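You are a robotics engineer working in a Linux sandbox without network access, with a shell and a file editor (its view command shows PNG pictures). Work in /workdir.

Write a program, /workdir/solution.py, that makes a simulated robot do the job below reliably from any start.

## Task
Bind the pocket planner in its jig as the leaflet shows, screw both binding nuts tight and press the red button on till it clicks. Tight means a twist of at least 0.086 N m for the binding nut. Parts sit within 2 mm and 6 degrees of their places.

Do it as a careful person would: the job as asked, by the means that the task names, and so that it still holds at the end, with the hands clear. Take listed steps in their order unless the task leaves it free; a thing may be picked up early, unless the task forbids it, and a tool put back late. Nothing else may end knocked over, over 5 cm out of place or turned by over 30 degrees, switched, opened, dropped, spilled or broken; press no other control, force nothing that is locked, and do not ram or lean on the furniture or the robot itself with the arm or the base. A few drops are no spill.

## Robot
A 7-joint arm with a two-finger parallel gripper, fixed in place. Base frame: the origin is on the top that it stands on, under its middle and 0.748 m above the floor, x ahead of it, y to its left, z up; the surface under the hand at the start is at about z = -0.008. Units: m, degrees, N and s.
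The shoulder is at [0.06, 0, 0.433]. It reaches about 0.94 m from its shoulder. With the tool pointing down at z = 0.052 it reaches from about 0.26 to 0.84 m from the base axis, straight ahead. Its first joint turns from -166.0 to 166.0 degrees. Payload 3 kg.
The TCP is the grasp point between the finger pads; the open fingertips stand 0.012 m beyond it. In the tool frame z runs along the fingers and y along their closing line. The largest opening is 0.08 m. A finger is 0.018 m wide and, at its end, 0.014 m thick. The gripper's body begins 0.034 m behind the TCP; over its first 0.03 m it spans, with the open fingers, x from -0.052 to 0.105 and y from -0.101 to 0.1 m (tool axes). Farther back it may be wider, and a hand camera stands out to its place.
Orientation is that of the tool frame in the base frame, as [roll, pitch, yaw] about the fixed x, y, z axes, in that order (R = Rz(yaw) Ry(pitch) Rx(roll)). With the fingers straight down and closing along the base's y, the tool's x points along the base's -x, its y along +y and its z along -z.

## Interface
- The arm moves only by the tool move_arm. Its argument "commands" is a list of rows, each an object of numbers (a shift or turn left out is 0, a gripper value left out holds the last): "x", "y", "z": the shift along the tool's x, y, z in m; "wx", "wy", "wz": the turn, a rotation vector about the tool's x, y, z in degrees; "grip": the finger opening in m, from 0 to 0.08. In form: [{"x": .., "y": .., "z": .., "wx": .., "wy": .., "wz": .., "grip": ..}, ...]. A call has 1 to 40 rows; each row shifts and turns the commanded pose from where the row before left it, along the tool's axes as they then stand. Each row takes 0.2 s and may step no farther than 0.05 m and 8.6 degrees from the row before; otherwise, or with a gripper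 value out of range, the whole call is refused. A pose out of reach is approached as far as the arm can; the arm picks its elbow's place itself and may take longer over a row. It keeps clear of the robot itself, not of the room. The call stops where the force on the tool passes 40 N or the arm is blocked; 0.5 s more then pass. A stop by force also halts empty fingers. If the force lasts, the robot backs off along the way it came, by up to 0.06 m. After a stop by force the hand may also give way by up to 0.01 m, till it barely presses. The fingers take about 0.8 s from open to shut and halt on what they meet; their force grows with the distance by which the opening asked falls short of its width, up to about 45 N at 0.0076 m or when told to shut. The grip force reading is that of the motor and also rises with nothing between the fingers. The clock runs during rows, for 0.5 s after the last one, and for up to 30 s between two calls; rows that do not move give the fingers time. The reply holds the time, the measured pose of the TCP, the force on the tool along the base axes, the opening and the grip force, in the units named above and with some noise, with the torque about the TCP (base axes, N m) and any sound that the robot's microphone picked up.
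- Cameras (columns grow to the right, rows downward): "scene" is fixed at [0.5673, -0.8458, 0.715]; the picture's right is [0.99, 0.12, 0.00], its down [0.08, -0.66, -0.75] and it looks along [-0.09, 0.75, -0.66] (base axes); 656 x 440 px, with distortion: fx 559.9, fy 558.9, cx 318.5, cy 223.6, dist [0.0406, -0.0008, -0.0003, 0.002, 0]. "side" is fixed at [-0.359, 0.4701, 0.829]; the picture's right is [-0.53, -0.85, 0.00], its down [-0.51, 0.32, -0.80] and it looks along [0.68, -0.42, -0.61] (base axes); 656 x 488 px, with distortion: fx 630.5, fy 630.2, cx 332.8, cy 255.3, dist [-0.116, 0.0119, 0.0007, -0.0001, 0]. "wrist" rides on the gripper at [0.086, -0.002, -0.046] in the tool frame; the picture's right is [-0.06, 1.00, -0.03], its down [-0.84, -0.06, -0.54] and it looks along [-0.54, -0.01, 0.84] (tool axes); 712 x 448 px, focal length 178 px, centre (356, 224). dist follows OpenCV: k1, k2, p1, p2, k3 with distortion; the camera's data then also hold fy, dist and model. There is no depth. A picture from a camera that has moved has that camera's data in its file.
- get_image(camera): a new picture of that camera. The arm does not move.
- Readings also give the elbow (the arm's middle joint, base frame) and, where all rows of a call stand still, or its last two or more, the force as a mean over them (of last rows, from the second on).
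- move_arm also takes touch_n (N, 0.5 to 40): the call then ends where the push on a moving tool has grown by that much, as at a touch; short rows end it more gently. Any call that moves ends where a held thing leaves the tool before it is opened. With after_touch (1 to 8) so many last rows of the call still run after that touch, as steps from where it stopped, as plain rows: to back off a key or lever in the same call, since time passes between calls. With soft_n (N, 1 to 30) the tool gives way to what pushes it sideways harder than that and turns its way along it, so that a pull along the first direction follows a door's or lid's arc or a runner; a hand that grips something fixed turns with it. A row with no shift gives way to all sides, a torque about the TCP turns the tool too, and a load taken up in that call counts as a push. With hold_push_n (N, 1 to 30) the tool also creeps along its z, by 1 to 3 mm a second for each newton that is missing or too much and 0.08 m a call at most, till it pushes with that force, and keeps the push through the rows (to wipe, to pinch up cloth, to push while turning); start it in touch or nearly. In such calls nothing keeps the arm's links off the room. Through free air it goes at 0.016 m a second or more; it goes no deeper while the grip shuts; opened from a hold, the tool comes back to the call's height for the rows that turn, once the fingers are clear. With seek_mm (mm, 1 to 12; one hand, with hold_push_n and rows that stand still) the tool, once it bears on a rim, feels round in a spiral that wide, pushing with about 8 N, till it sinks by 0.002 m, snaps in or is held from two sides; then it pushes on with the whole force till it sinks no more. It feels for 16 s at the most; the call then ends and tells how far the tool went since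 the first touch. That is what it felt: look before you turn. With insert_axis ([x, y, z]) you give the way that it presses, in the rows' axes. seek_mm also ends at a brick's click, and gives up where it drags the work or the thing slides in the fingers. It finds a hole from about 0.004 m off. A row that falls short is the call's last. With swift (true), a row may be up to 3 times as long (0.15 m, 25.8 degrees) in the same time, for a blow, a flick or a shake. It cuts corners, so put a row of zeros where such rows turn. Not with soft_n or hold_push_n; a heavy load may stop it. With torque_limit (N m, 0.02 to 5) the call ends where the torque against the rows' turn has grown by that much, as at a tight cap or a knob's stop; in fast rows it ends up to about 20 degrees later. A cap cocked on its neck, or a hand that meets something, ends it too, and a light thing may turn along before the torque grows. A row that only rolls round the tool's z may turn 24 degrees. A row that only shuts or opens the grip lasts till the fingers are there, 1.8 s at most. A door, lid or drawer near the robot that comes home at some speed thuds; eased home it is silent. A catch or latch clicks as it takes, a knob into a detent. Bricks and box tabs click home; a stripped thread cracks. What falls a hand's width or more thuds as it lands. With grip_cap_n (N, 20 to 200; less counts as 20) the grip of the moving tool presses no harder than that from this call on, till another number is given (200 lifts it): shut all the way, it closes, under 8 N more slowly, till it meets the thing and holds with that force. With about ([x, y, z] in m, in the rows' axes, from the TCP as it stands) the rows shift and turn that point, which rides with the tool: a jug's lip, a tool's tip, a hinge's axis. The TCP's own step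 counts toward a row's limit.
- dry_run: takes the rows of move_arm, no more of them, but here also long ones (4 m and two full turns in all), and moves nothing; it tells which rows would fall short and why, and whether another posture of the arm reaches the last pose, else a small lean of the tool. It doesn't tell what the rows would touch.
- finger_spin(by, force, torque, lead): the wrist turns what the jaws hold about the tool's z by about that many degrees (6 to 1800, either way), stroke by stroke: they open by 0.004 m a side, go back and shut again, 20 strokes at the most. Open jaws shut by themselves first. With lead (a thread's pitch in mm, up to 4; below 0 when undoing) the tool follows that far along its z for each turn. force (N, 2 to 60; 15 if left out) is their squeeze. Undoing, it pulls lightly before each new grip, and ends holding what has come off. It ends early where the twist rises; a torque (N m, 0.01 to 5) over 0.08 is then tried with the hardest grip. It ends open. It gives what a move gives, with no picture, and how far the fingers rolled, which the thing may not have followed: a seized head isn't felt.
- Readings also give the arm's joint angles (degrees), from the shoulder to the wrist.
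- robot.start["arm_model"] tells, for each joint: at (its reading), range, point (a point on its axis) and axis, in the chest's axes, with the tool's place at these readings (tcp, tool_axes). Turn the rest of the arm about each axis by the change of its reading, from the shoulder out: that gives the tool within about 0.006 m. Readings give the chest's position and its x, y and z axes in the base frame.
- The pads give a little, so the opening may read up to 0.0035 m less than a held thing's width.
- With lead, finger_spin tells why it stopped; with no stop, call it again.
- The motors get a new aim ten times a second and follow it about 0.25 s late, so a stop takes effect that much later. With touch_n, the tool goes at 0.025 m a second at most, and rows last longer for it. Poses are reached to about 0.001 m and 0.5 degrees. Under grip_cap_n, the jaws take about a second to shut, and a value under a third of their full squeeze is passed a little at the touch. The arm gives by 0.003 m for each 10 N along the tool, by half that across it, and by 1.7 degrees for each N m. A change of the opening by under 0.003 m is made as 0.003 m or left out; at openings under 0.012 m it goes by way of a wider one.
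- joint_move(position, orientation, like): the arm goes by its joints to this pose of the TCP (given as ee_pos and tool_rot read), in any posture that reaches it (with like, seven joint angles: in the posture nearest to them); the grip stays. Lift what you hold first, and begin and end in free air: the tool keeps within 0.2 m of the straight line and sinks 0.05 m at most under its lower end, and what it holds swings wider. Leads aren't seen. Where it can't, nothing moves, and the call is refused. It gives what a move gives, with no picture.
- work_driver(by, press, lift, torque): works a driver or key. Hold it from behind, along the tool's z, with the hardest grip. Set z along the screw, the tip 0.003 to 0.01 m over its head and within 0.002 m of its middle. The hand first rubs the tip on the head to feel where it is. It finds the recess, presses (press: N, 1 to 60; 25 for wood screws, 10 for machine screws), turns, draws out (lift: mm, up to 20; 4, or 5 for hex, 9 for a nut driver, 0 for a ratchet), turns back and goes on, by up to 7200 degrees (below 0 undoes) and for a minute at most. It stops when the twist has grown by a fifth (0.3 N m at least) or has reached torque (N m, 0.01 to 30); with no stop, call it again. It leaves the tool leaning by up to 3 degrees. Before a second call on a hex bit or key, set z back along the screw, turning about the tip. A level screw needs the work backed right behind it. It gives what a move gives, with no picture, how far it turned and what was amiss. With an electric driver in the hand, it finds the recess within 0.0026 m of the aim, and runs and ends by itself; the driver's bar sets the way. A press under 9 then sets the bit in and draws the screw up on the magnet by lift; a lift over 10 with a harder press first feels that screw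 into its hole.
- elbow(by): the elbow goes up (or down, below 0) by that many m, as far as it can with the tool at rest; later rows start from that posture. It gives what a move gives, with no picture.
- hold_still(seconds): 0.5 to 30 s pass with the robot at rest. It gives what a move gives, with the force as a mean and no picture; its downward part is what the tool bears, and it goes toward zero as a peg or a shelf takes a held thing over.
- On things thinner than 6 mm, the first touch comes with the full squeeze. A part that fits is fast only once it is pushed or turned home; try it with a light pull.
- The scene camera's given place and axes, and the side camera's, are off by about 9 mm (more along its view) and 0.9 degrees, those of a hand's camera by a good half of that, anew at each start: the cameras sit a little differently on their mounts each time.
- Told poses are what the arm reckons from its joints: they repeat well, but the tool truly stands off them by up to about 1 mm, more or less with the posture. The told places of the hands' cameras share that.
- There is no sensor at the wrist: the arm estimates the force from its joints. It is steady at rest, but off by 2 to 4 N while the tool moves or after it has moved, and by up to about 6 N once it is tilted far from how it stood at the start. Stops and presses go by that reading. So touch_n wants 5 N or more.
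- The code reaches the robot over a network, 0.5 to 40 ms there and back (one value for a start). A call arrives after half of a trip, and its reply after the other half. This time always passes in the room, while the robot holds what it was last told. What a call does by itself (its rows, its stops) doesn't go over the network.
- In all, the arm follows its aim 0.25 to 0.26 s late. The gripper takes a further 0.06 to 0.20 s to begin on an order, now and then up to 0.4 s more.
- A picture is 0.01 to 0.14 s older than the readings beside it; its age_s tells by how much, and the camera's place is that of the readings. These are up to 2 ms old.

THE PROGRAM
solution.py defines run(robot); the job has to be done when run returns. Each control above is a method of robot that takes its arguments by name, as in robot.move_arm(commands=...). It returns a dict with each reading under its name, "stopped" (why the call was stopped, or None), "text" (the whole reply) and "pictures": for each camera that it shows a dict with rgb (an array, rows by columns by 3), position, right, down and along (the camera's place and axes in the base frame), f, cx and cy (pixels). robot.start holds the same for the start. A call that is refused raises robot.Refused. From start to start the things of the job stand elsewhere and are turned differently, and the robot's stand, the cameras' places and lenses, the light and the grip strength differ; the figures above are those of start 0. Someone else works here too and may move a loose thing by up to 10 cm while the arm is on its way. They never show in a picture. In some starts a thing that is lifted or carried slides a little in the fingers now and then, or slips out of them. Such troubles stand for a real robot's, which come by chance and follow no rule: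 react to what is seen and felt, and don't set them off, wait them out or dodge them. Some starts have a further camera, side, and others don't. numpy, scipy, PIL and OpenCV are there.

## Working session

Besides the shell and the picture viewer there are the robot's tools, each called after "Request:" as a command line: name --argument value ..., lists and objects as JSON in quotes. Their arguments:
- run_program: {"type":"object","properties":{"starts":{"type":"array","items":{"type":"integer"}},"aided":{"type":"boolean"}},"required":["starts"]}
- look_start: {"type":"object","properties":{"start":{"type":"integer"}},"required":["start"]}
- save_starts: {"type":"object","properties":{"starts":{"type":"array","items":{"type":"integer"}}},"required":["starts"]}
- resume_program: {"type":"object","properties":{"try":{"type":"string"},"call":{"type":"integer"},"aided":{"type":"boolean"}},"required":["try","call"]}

Start 0 reads:
clock: 0.0
ee_pos: [0.4707, -0.1169, 0.294]
tool_rot: [-180.0, 0.0, -180.0]
ft_force: [0.0, 0.0, 0.0]
wrist_torque: [0.0, 0.0, 0.0]
opening: 0.08
gripper_force: 0.1
joint angles: [25.0, -9.7, -42.0, 150.0, -10.6, 37.7, -8.1]
elbow: [0.09, -0.047, 0.7549]
chest position: [0.0001, 0.0001, 0.4332]
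chest axes: [[1.0, -0.0003, 0.0], [0.0003, 1.0, 0.0], [0.0, 0.0, 1.0]]
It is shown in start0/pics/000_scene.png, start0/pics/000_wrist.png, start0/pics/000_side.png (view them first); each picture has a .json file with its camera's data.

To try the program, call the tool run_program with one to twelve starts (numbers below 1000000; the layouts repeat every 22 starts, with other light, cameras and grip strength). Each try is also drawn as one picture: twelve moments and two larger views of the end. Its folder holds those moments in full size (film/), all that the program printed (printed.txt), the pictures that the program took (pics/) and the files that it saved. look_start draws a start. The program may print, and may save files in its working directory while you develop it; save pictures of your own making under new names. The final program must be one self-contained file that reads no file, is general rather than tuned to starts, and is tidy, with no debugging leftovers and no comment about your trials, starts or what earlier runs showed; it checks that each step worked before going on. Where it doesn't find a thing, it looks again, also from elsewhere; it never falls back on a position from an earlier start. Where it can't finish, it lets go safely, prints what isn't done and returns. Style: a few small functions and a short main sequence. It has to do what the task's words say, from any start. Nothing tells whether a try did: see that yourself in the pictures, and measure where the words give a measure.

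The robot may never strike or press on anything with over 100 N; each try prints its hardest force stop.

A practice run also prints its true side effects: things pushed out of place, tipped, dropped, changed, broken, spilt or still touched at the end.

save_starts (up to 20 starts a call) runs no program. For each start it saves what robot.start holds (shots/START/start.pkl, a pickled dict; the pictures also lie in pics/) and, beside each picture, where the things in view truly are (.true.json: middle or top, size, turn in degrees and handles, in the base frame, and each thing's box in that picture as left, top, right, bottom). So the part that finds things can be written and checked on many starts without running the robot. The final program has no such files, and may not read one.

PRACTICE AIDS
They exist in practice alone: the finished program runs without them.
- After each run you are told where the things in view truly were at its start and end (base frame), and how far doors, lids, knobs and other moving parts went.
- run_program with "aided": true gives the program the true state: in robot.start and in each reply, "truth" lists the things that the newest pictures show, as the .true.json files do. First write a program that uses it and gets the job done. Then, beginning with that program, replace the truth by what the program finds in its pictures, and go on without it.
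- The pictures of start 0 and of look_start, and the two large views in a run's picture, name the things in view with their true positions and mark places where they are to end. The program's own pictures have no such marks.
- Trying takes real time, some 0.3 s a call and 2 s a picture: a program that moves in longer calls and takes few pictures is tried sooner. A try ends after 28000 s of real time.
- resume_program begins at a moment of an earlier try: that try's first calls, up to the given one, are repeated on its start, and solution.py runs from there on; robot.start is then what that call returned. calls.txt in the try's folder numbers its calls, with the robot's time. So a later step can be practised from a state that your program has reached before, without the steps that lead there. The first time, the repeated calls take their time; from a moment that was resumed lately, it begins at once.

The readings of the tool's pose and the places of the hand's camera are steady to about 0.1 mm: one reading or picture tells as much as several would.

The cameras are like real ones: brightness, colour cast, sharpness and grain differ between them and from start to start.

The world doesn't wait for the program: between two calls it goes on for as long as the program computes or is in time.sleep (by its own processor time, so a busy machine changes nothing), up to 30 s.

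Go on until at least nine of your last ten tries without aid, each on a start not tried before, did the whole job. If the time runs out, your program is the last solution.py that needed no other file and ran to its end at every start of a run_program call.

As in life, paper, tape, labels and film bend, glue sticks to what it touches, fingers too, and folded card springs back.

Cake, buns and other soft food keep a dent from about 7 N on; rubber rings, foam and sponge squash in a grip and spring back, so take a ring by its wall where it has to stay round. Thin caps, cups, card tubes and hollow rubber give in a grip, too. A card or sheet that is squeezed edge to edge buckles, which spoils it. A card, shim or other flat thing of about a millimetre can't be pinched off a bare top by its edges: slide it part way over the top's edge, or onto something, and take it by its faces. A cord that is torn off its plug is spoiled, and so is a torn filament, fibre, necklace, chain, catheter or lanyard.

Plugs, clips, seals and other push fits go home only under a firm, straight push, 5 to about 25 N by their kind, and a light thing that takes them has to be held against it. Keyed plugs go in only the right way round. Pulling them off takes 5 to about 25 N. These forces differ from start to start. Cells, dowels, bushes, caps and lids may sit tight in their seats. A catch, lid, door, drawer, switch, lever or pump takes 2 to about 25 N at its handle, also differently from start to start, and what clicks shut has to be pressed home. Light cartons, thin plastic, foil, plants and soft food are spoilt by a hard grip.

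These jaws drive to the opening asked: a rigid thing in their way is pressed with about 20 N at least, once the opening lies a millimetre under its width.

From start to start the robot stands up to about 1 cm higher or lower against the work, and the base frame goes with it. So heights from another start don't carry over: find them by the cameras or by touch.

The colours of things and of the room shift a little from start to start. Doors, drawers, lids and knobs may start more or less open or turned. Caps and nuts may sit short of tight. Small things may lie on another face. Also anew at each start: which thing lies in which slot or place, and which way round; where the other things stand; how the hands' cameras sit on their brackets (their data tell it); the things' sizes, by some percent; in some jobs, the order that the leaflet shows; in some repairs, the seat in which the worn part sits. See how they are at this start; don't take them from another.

```bash
cd /workdir && ls -laR . | head -50 && cat start0/pics/*.json && nproc && free -g
```

```text
.:
total 16
drwxr-xr-x  4 agent agent 4096 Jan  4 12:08 .
drwxr-xr-x 22 root  root  4096 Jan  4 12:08 ..
drwxr-xr-x  2 agent agent 4096 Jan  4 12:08 pics
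drwxr-xr-x  3 agent agent 4096 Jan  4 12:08 start0

./pics:
total 8
drwxr-xr-x 2 agent agent 4096 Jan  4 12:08 .
drwxr-xr-x 4 agent agent 4096 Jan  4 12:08 ..

./start0:
total 12
drwxr-xr-x 3 agent agent 4096 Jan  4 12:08 .
drwxr-xr-x 4 agent agent 4096 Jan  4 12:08 ..
drwxr-xr-x 2 agent agent 4096 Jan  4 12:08 pics

./start0/pics:
total 1348
drwxr-xr-x 2 agent agent   4096 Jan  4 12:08 .
drwxr-xr-x 3 agent agent   4096 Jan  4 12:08 ..
-rw-r--r-- 1 agent agent    271 Jan  1  1970 000_scene.json
-rw-r--r-- 1 agent agent 469848 Jan  1  1970 000_scene.png
-rw-r--r-- 1 agent agent    274 Jan  1  1970 000_side.json
-rw-r--r-- 1 agent agent 419618 Jan  1  1970 000_side.png
-rw-r--r-- 1 agent agent    199 Jan  1  1970 000_wrist.json
-rw-r--r-- 1 agent agent 463424 Jan  1  1970 000_wrist.png
{"position": [0.5673, -0.8458, 0.715], "right": [0.9932, 0.1168, 0.0], "down": [0.0771, -0.6555, -0.7513], "along": [-0.0878, 0.7461, -0.66], "f": 559.9, "cx": 318.5, "cy": 223.6, "fy": 558.9, "dist": [0.0406, -0.0008, -0.0003, 0.002, 0], "model": "radial", "age_s": 0.1}{"position": [-0.359, 0.4701, 0.829], "right": [-0.5285, -0.8489, 0.0], "down": [-0.5139, 0.3199, -0.7959], "along": [0.6757, -0.4206, -0.6054], "f": 630.5, "cx": 332.8, "cy": 255.3, "fy": 630.2, "dist": [-0.116, 0.0119, 0.0007, -0.0001, 0], "model": "radial", "age_s": 0.1}{"position": [0.3848, -0.1186, 0.3411], "right": [0.0541, 0.9982, 0.027], "down": [0.8401, -0.0602, 0.5389], "along": [0.5396, -0.0065, -0.8419], "f": 178.0, "cx": 356.0, "cy": 224.0, "age_s": 0.117}2
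               total        used        free      shared  buff/cache   available
Mem:               3           0           3           0           0           3
Swap:              0           0           0
```

View /workdir/start0/pics/000_scene.png

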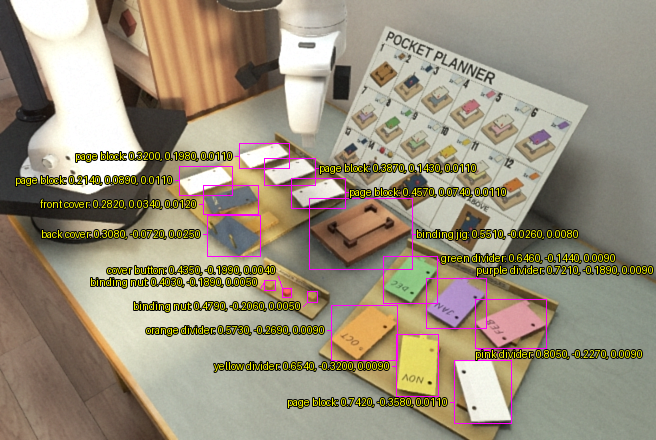

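View /workdir/start0/pics/000_wrist.png

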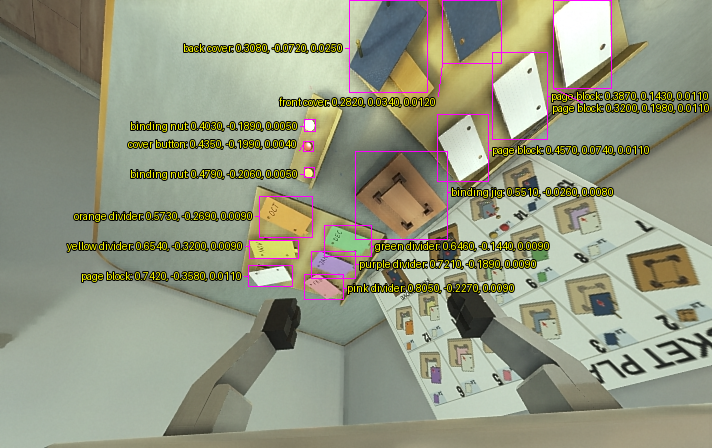

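View /workdir/start0/pics/000_side.png

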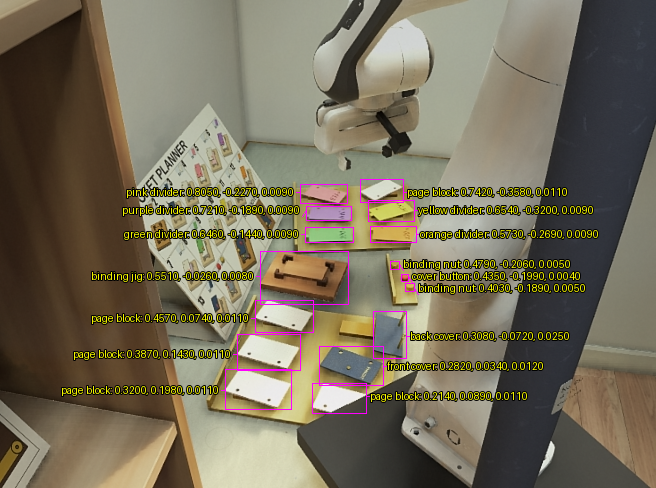

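Request:
save_starts --starts '[0,1,2,3,4,5,6,7,8,9,10,11]'

```text
shots/0: start.pkl, pics/000_scene.true.json, pics/000_wrist.true.json, pics/000_side.true.json
shots/1: start.pkl, pics/000_scene.true.json, pics/000_wrist.true.json, pics/000_side.true.json
shots/2: start.pkl, pics/000_scene.true.json, pics/000_wrist.true.json, pics/000_side.true.json
shots/3: start.pkl, pics/000_scene.true.json, pics/000_wrist.true.json, pics/000_side.true.json
shots/4: start.pkl, pics/000_scene.true.json, pics/000_wrist.true.json, pics/000_side.true.json
shots/5: start.pkl, pics/000_scene.true.json, pics/000_wrist.true.json, pics/000_side.true.json
shots/6: start.pkl, pics/000_scene.true.json, pics/000_wrist.true.json, pics/000_side.true.json
shots/7: start.pkl, pics/000_scene.true.json, pics/000_wrist.true.json, pics/000_side.true.json
shots/8: start.pkl, pics/000_scene.true.json, pics/000_wrist.true.json, pics/000_side.true.json
shots/9: start.pkl, pics/000_scene.true.json, pics/000_wrist.true.json, pics/000_side.true.json
shots/10: start.pkl, pics/000_scene.true.json, pics/000_wrist.true.json, pics/000_side.true.json
shots/11: start.pkl, pics/000_scene.true.json, pics/000_wrist.true.json, pics/000_side.true.json
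```

```bash
cd /workdir && ls -la shots/0 shots/0/pics && cat shots/0/pics/000_scene.true.json && python3 -c "
import pickle
d=pickle.load(open('shots/0/start.pkl','rb'))
for k,v in d.items():
    if k!='pictures': print(k,v)
for k,v in d['pictures'].items():
    print(k,{a:(b if a!='rgb' else b.shape) for a,b in v.items()})
"; python3 -c "import cv2,scipy,numpy,sys;print(cv2.__version__,scipy.__version__,numpy.__version__,sys.version)"; pip list 2>/dev/null
```

```text
shots/0:
total 2736
drwxr-xr-x  3 agent agent    4096 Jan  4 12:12 .
drwxr-xr-x 14 agent agent    4096 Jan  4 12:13 ..
drwxr-xr-x  2 agent agent    4096 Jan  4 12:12 pics
-rw-r--r--  1 agent agent 2786507 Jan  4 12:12 start.pkl

shots/0/pics:
total 1336
drwxr-xr-x 2 agent agent   4096 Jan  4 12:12 .
drwxr-xr-x 3 agent agent   4096 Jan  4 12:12 ..
-rw-r--r-- 1 agent agent    271 Jan  1  1970 000_scene.json
-rw-r--r-- 1 agent agent 461448 Jan  1  1970 000_scene.png
-rw-r--r-- 1 agent agent   2799 Jan  1  1970 000_scene.true.json
-rw-r--r-- 1 agent agent    274 Jan  1  1970 000_side.json
-rw-r--r-- 1 agent agent 412117 Jan  1  1970 000_side.png
-rw-r--r-- 1 agent agent   2799 Jan  1  1970 000_side.true.json
-rw-r--r-- 1 agent agent    199 Jan  1  1970 000_wrist.json
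-rw-r--r-- 1 agent agent 455698 Jan  1  1970 000_wrist.png
-rw-r--r-- 1 agent agent   2760 Jan  1  1970 000_wrist.true.json
{"time_s": 0.0, "things": [{"name": "binding jig", "centre": [0.551, -0.026, 0.008], "size": [0.117, 0.157, 0.032], "yaw": 133.0, "tilt": 0, "foot_top_z": [-0.008, 0.024], "box": [309, 198, 412, 269]}, {"name": "back cover", "centre": [0.308, -0.072, 0.025], "size": [0.055, 0.098, 0.041], "yaw": 53.0, "tilt": 13, "foot_top_z": [-0.002, 0.052], "box": [207, 215, 260, 256]}, {"name": "page block", "centre": [0.742, -0.358, 0.011], "size": [0.055, 0.098, 0.004], "yaw": 9.0, "tilt": 0, "foot_top_z": [0.009, 0.013], "box": [454, 360, 511, 423]}, {"name": "pink divider", "centre": [0.805, -0.227, 0.009], "size": [0.055, 0.106, 0.002], "yaw": 124.0, "tilt": 0, "foot_top_z": [0.009, 0.01], "box": [475, 299, 546, 348]}, {"name": "page block", "centre": [0.387, 0.143, 0.011], "size": [0.055, 0.098, 0.004], "yaw": -52.0, "tilt": 0, "foot_top_z": [0.009, 0.013], "box": [264, 158, 315, 185]}, {"name": "purple divider", "centre": [0.721, -0.189, 0.009], "size": [0.055, 0.106, 0.002], "yaw": 145.0, "tilt": 0, "foot_top_z": [0.009, 0.01], "box": [426, 278, 486, 328]}, {"name": "page block", "centre": [0.457, 0.074, 0.011], "size": [0.055, 0.098, 0.004], "yaw": -54.0, "tilt": 0, "foot_top_z": [0.009, 0.013], "box": [291, 178, 345, 208]}, {"name": "green divider", "centre": [0.646, -0.144, 0.009], "size": [0.055, 0.106, 0.002], "yaw": 151.0, "tilt": 0, "foot_top_z": [0.009, 0.01], "box": [383, 256, 437, 303]}, {"name": "page block", "centre": [0.32, 0.198, 0.011], "size": [0.055, 0.098, 0.004], "yaw": -53.0, "tilt": 0, "foot_top_z": [0.009, 0.013], "box": [239, 143, 289, 168]}, {"name": "yellow divider", "centre": [0.654, -0.32, 0.009], "size": [0.055, 0.106, 0.002],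 "yaw": 175.0, "tilt": 0, "foot_top_z": [0.009, 0.01], "box": [396, 334, 438, 396]}, {"name": "page block", "centre": [0.214, 0.089, 0.011], "size": [0.055, 0.098, 0.004], "yaw": -51.0, "tilt": 0, "foot_top_z": [0.009, 0.013], "box": [179, 166, 232, 195]}, {"name": "orange divider", "centre": [0.573, -0.269, 0.009], "size": [0.055, 0.106, 0.002], "yaw": 143.0, "tilt": 0, "foot_top_z": [0.009, 0.01], "box": [331, 305, 397, 360]}, {"name": "front cover", "centre": [0.282, 0.034, 0.012], "size": [0.055, 0.098, 0.006], "yaw": 122.0, "tilt": 0, "foot_top_z": [0.009, 0.015], "box": [203, 185, 258, 214]}, {"name": "binding nut", "centre": [0.403, -0.189, 0.005], "size": [0.018, 0.018, 0.011], "yaw": 105.0, "tilt": 0, "foot_top_z": [0.0, 0.011], "box": [264, 280, 275, 290]}, {"name": "binding nut", "centre": [0.479, -0.206, 0.005], "size": [0.018, 0.018, 0.011], "yaw": 70.0, "tilt": 0, "foot_top_z": [0.0, 0.011], "box": [307, 291, 317, 302]}, {"name": "cover button", "centre": [0.435, -0.199, 0.004], "size": [0.016, 0.016, 0.009], "yaw": 132.0, "tilt": 0, "foot_top_z": [0.0, 0.009], "box": [282, 288, 291, 297]}]}stopped None
text clock: 0.0
ee_pos: [0.4707, -0.1169, 0.294]
tool_rot: [-180.0, 0.0, -180.0]
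ft_force: [0.0, 0.0, 0.0]
wrist_torque: [0.0, 0.0, 0.0]
opening: 0.08
gripper_force: 0.1
joint angles: [25.0, -9.7, -42.0, 150.0, -10.6, 37.7, -8.1]
elbow: [0.09, -0.047, 0.7549]
chest position: [0.0001, 0.0001, 0.4332]
chest axes: [[1.0, -0.0003, 0.0], [0.0003, 1.0, 0.0], [0.0, 0.0, 1.0]]
clock 0.0
ee_pos [0.4707, -0.1169, 0.294]
tool_rot [-180.0, 0.0, -180.0]
ft_force [0.0, 0.0, 0.0]
wrist_torque [0.0, 0.0, 0.0]
opening 0.08
gripper_force 0.1
joint angles [25.0, -9.7, -42.0, 150.0, -10.6, 37.7, -8.1]
elbow [0.09, -0.047, 0.7549]
chest position [0.0001, 0.0001, 0.4332]
chest axes [[1.0, -0.0003, 0.0], [0.0003, 1.0, 0.0], [0.0, 0.0, 1.0]]
arm_model {'at': [24.98, -9.7, -41.96, 150.01, -10.61, 37.7, -8.13], 'range': [[-164.0, 164.0], [-99.0, 99.0], [-164.0, 164.0], [6.0, 174.0], [-164.0, 164.0], [-33.0, 179.0], [-209.0, 119.0]], 'point': [[0.06, 0.0, 0.0], [0.06, 0.0, 0.0], [0.0117, -0.0225, 0.3115], [0.0898, -0.047, 0.3219], [0.3837, -0.1044, 0.0677], [0.3837, -0.1044, 0.0677], [0.4708, -0.1168, -0.0393]], 'axis': [[0.0, 0.0, 1.0], [-0.4223, 0.9065, 0.0], [-0.1528, -0.0712, 0.9857], [0.2835, 0.9523, 0.1127], [0.6056, -0.0866, -0.7911], [0.1416, 0.9899, 0.0], [0.0002, 0.0, -1.0]], 'slides': [False, False, False, False, False, False, False], 'tcp': [0.4709, -0.1168, -0.1393], 'tool_axes': [[-1.0, 0.0003, -0.0002], [0.0003, 1.0, 0.0], [0.0002, 0.0, -1.0]]}
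scene {'position': array([ 0.5673, -0.8458,  0.715 ]), 'right': array([0.9932, 0.1168, 0.    ]), 'down': array([ 0.0771, -0.6555, -0.7513]), 'along': array([-0.0878,  0.7461, -0.66  ]), 'f': 559.9, 'cx': 318.5, 'cy': 223.6, 'fy': 558.9, 'dist': array([ 0.0406, -0.0008, -0.0003,  0.002 ,  0.    ]), 'model': 'radial', 'age_s': 0.1, 'rgb': (440, 656, 3)}
wrist {'position': array([ 0.3848, -0.1186,  0.3411]), 'right': array([0.0541, 0.9982, 0.027 ]), 'down': array([ 0.8401, -0.0602,  0.5389]), 'along': array([ 0.5396, -0.0065, -0.8419]), 'f': 178.0, 'cx': 356.0, 'cy': 224.0, 'age_s': 0.117, 'rgb': (448, 712, 3)}
side {'position': array([-0.359 ,  0.4701,  0.829 ]), 'right': array([-0.5285, -0.8489,  0.    ]), 'down': array([-0.5139,  0.3199, -0.7959]), 'along': array([ 0.6757, -0.4206, -0.6054]), 'f': 630.5, 'cx': 332.8, 'cy': 255.3, 'fy': 630.2, 'dist': array([-1.16e-01,  1.19e-02,  7.00e-04, -1.00e-04,  0.00e+00]), 'model': 'radial', 'age_s': 0.1, 'rgb': (488, 656, 3)}
4.12.0 1.16.1 2.3.5 3.13.15 (main, Aug  5 2026, 12:25:43) [GCC 15.3.0]
```

```bash
cd /workdir && mkdir -p tmp && cat > crop.py <<'E'
import sys,cv2
f,x0,y0,x1,y1,s,o=sys.argv[1],*map(int,sys.argv[2:6]),float(sys.argv[6]),sys.argv[7]
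im=cv2.imread(f)[y0:y1,x0:x1]
cv2.imwrite(o,cv2.resize(im,None,fx=s,fy=s,interpolation=cv2.INTER_CUBIC))
E
python3 crop.py shots/0/pics/000_scene.png 310 10 610 270 5 tmp/a.png; python3 crop.py shots/0/pics/000_scene.png 150 120 570 440 3.5 tmp/b.png;  python3 crop.py shots/0/pics/000_wrist.png 0 0 712 448 2.2 tmp/c.png
```

```text
(no output)
```

View /workdir/tmp/a.png

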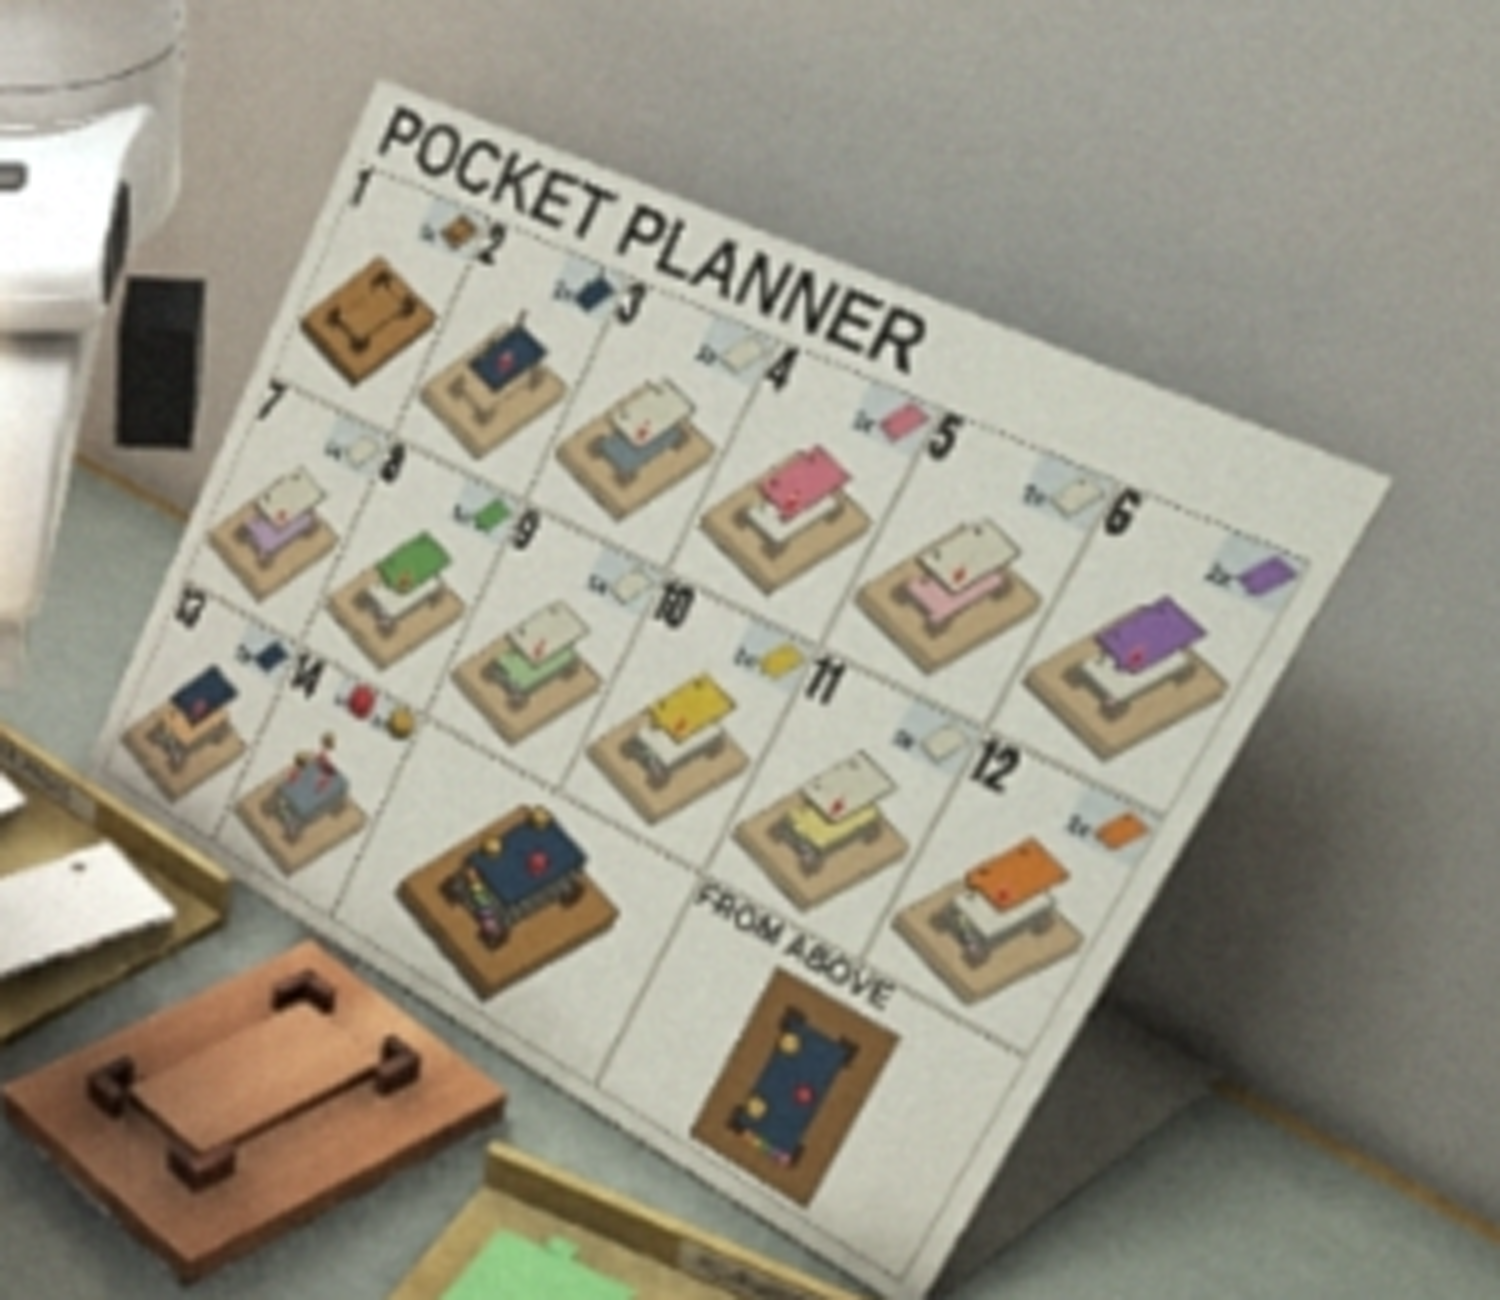

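View /workdir/tmp/b.png

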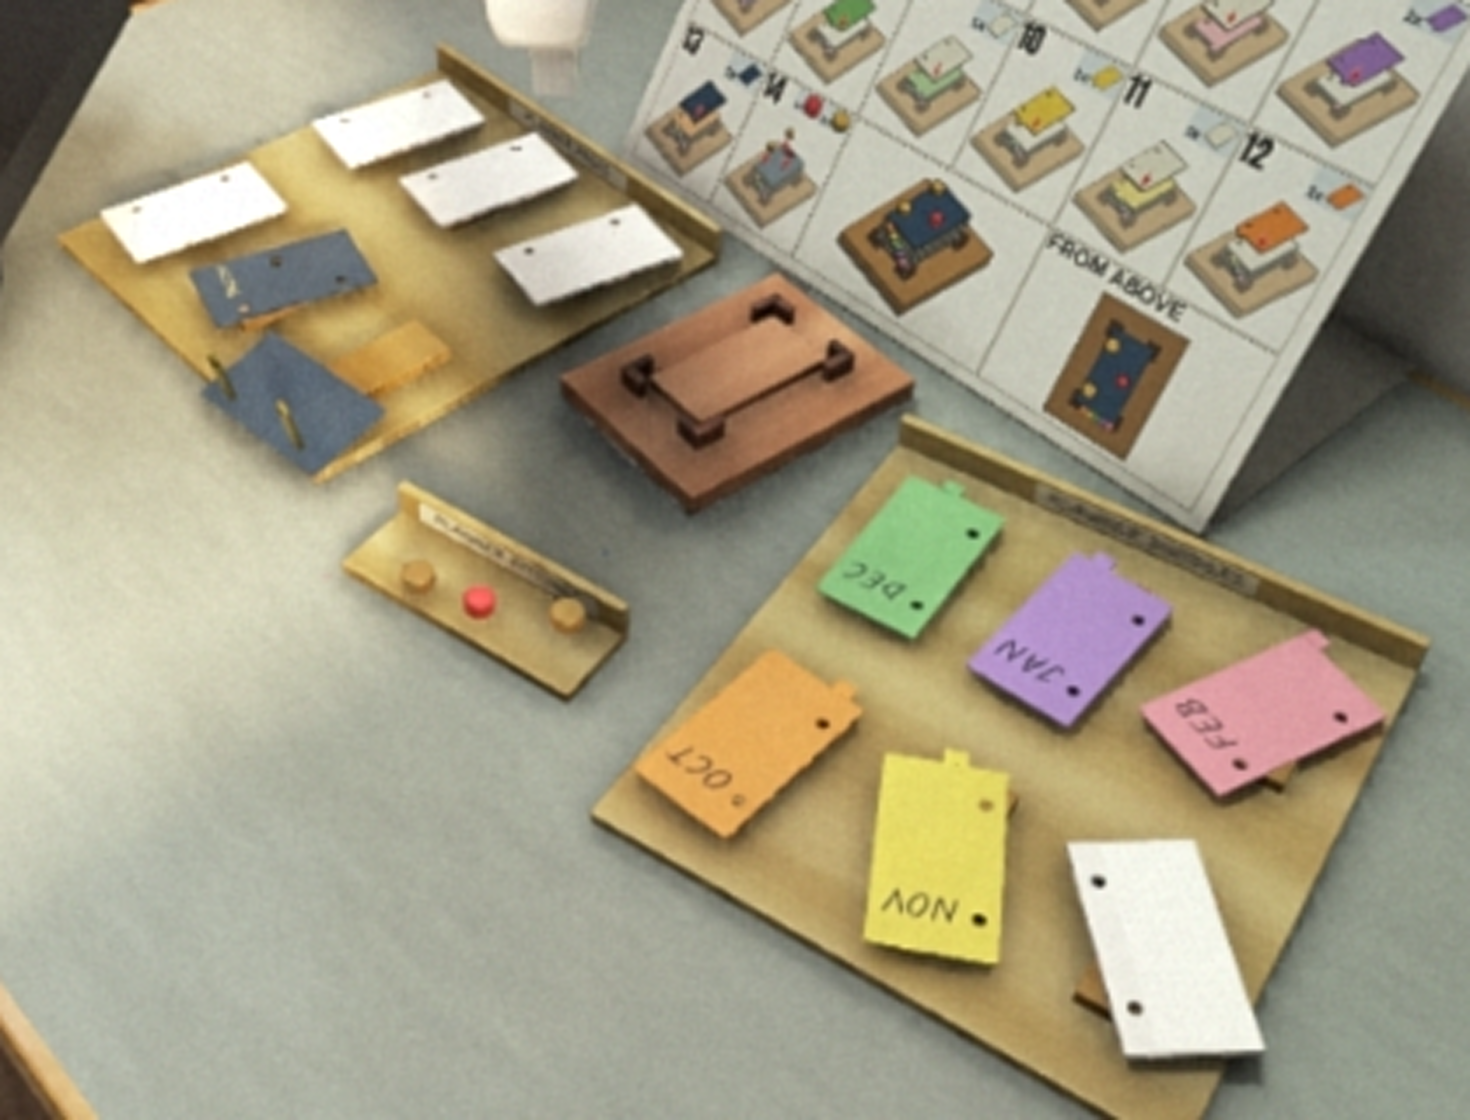

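View /workdir/tmp/c.png

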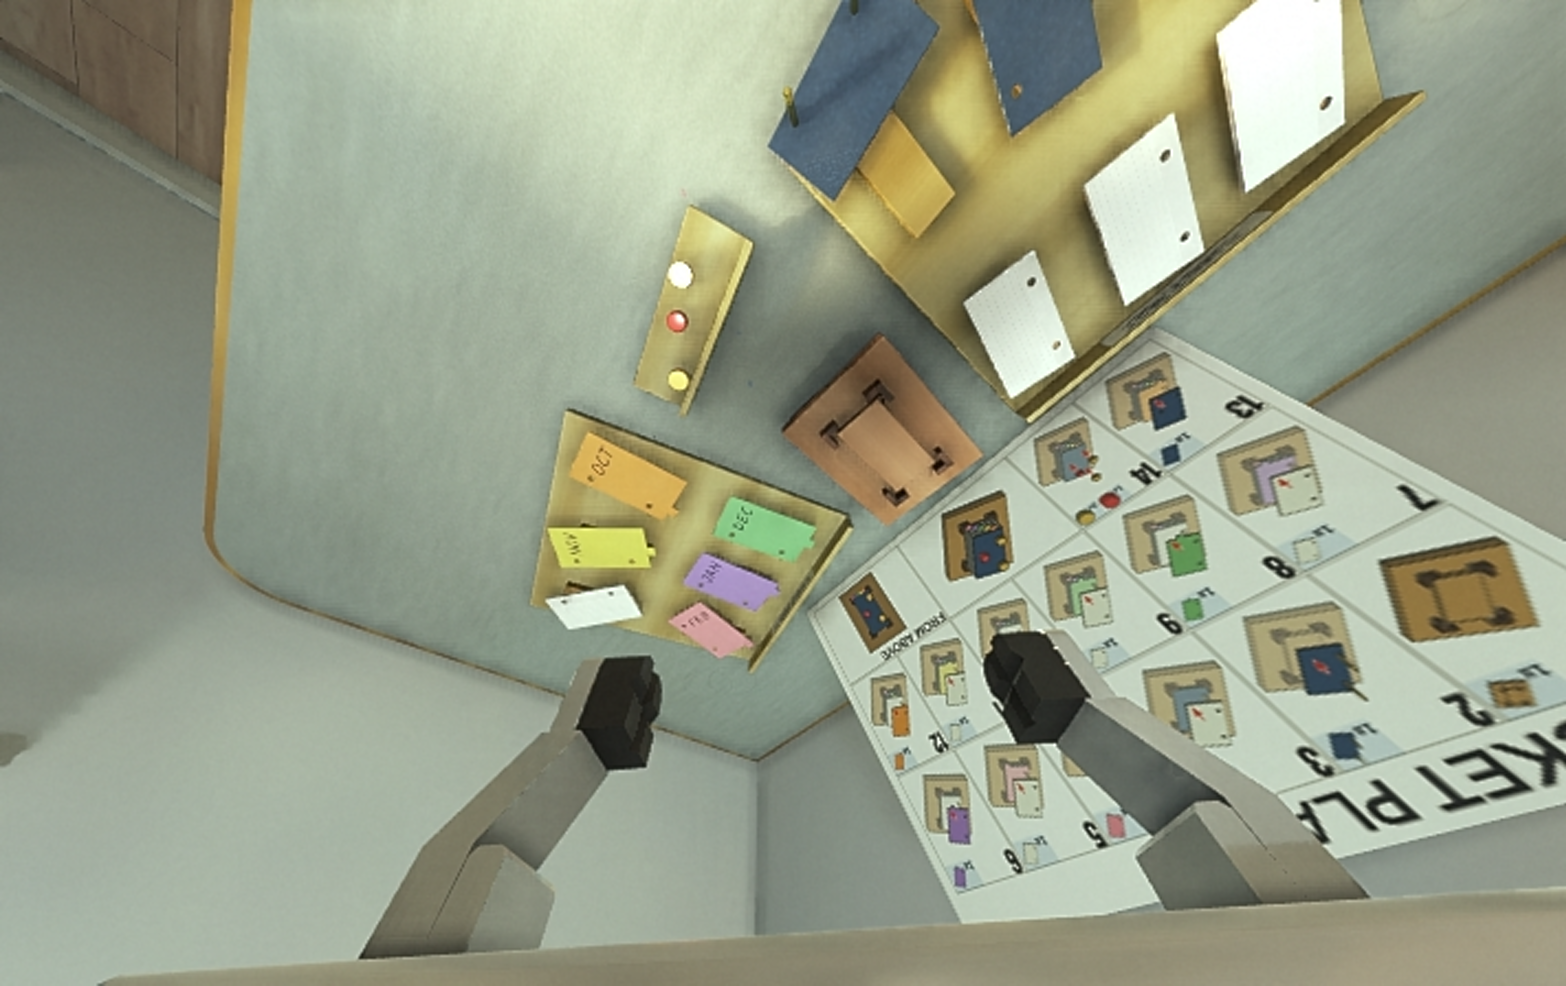

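Request:
save_starts --starts '[12,13,14,15,16,17,18,19,20,21,22,23,24,25,26,27,28,29,30,31]'

```text
shots/12: start.pkl, pics/000_scene.true.json, pics/000_wrist.true.json, pics/000_side.true.json
shots/13: start.pkl, pics/000_scene.true.json, pics/000_wrist.true.json, pics/000_side.true.json
shots/14: start.pkl, pics/000_scene.true.json, pics/000_wrist.true.json, pics/000_side.true.json
shots/15: start.pkl, pics/000_scene.true.json, pics/000_wrist.true.json, pics/000_side.true.json
shots/16: start.pkl, pics/000_scene.true.json, pics/000_wrist.true.json, pics/000_side.true.json
shots/17: start.pkl, pics/000_scene.true.json, pics/000_wrist.true.json, pics/000_side.true.json
shots/18: start.pkl, pics/000_scene.true.json, pics/000_wrist.true.json, pics/000_side.true.json
shots/19: start.pkl, pics/000_scene.true.json, pics/000_wrist.true.json, pics/000_side.true.json
shots/20: start.pkl, pics/000_scene.true.json, pics/000_wrist.true.json, pics/000_side.true.json
shots/21: start.pkl, pics/000_scene.true.json, pics/000_wrist.true.json, pics/000_side.true.json
shots/22: start.pkl, pics/000_scene.true.json, pics/000_wrist.true.json, pics/000_side.true.json
shots/23: start.pkl, pics/000_scene.true.json, pics/000_wrist.true.json, pics/000_side.true.json
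shots/24: start.pkl, pics/000_scene.true.json, pics/000_wrist.true.json, pics/000_side.true.json
shots/25: start.pkl, pics/000_scene.true.json, pics/000_wrist.true.json, pics/000_side.true.json
shots/26: start.pkl, pics/000_scene.true.json, pics/000_wrist.true.json, pics/000_side.true.json
shots/27: start.pkl, pics/000_scene.true.json, pics/000_wrist.true.json, pics/000_side.true.json
shots/28: start.pkl, pics/000_scene.true.json, pics/000_wrist.true.json, pics/000_side.true.json
shots/29: start.pkl, pics/000_scene.true.json, pics/000_wrist.true.json, pics/000_side.true.json
shots/30: start.pkl, pics/000_scene.true.json, pics/000_wrist.true.json, pics/000_side.true.json
shots/31: start.pkl, pics/000_scene.true.json, pics/000_wrist.true.json, pics/000_side.true.json
```

```bash
cd /workdir && cat > mont.py <<'E'
import sys,cv2,numpy as np
def mont(ims,cols,out,size=None):
    if size is None: size=(max(i.shape[1] for i in ims),max(i.shape[0] for i in ims))
    cells=[]
    for i in ims:
        c=np.zeros((size[1],size[0],3),np.uint8)
        s=min(size[0]/i.shape[1],size[1]/i.shape[0],1e9)
        if s<1 : i=cv2.resize(i,None,fx=s,fy=s,interpolation=cv2.INTER_AREA)
        c[:i.shape[0],:i.shape[1]]=i[:size[1],:size[0]]
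        cells.append(c)
    while len(cells)%cols: cells.append(np.zeros_like(cells[0]))
    cv2.imwrite(out,np.vstack([np.hstack(cells[i:i+cols]) for i in range(0,len(cells),cols)]))
if __name__=='__main__':
    out,cols=sys.argv[1],int(sys.argv[2])
    ims=[]
    for f in sys.argv[3:]:
        i=cv2.imread(f); cv2.putText(i,f[-34:],(4,14),0,0.45,(0,255,255),1); ims.append(i)
    mont(ims,cols,out)
E
python3 mont.py tmp/a.png 3 shots/{1,2,3,4,5,6,7,8,9}/pics/000_scene.png
```

```text
(no output)
```

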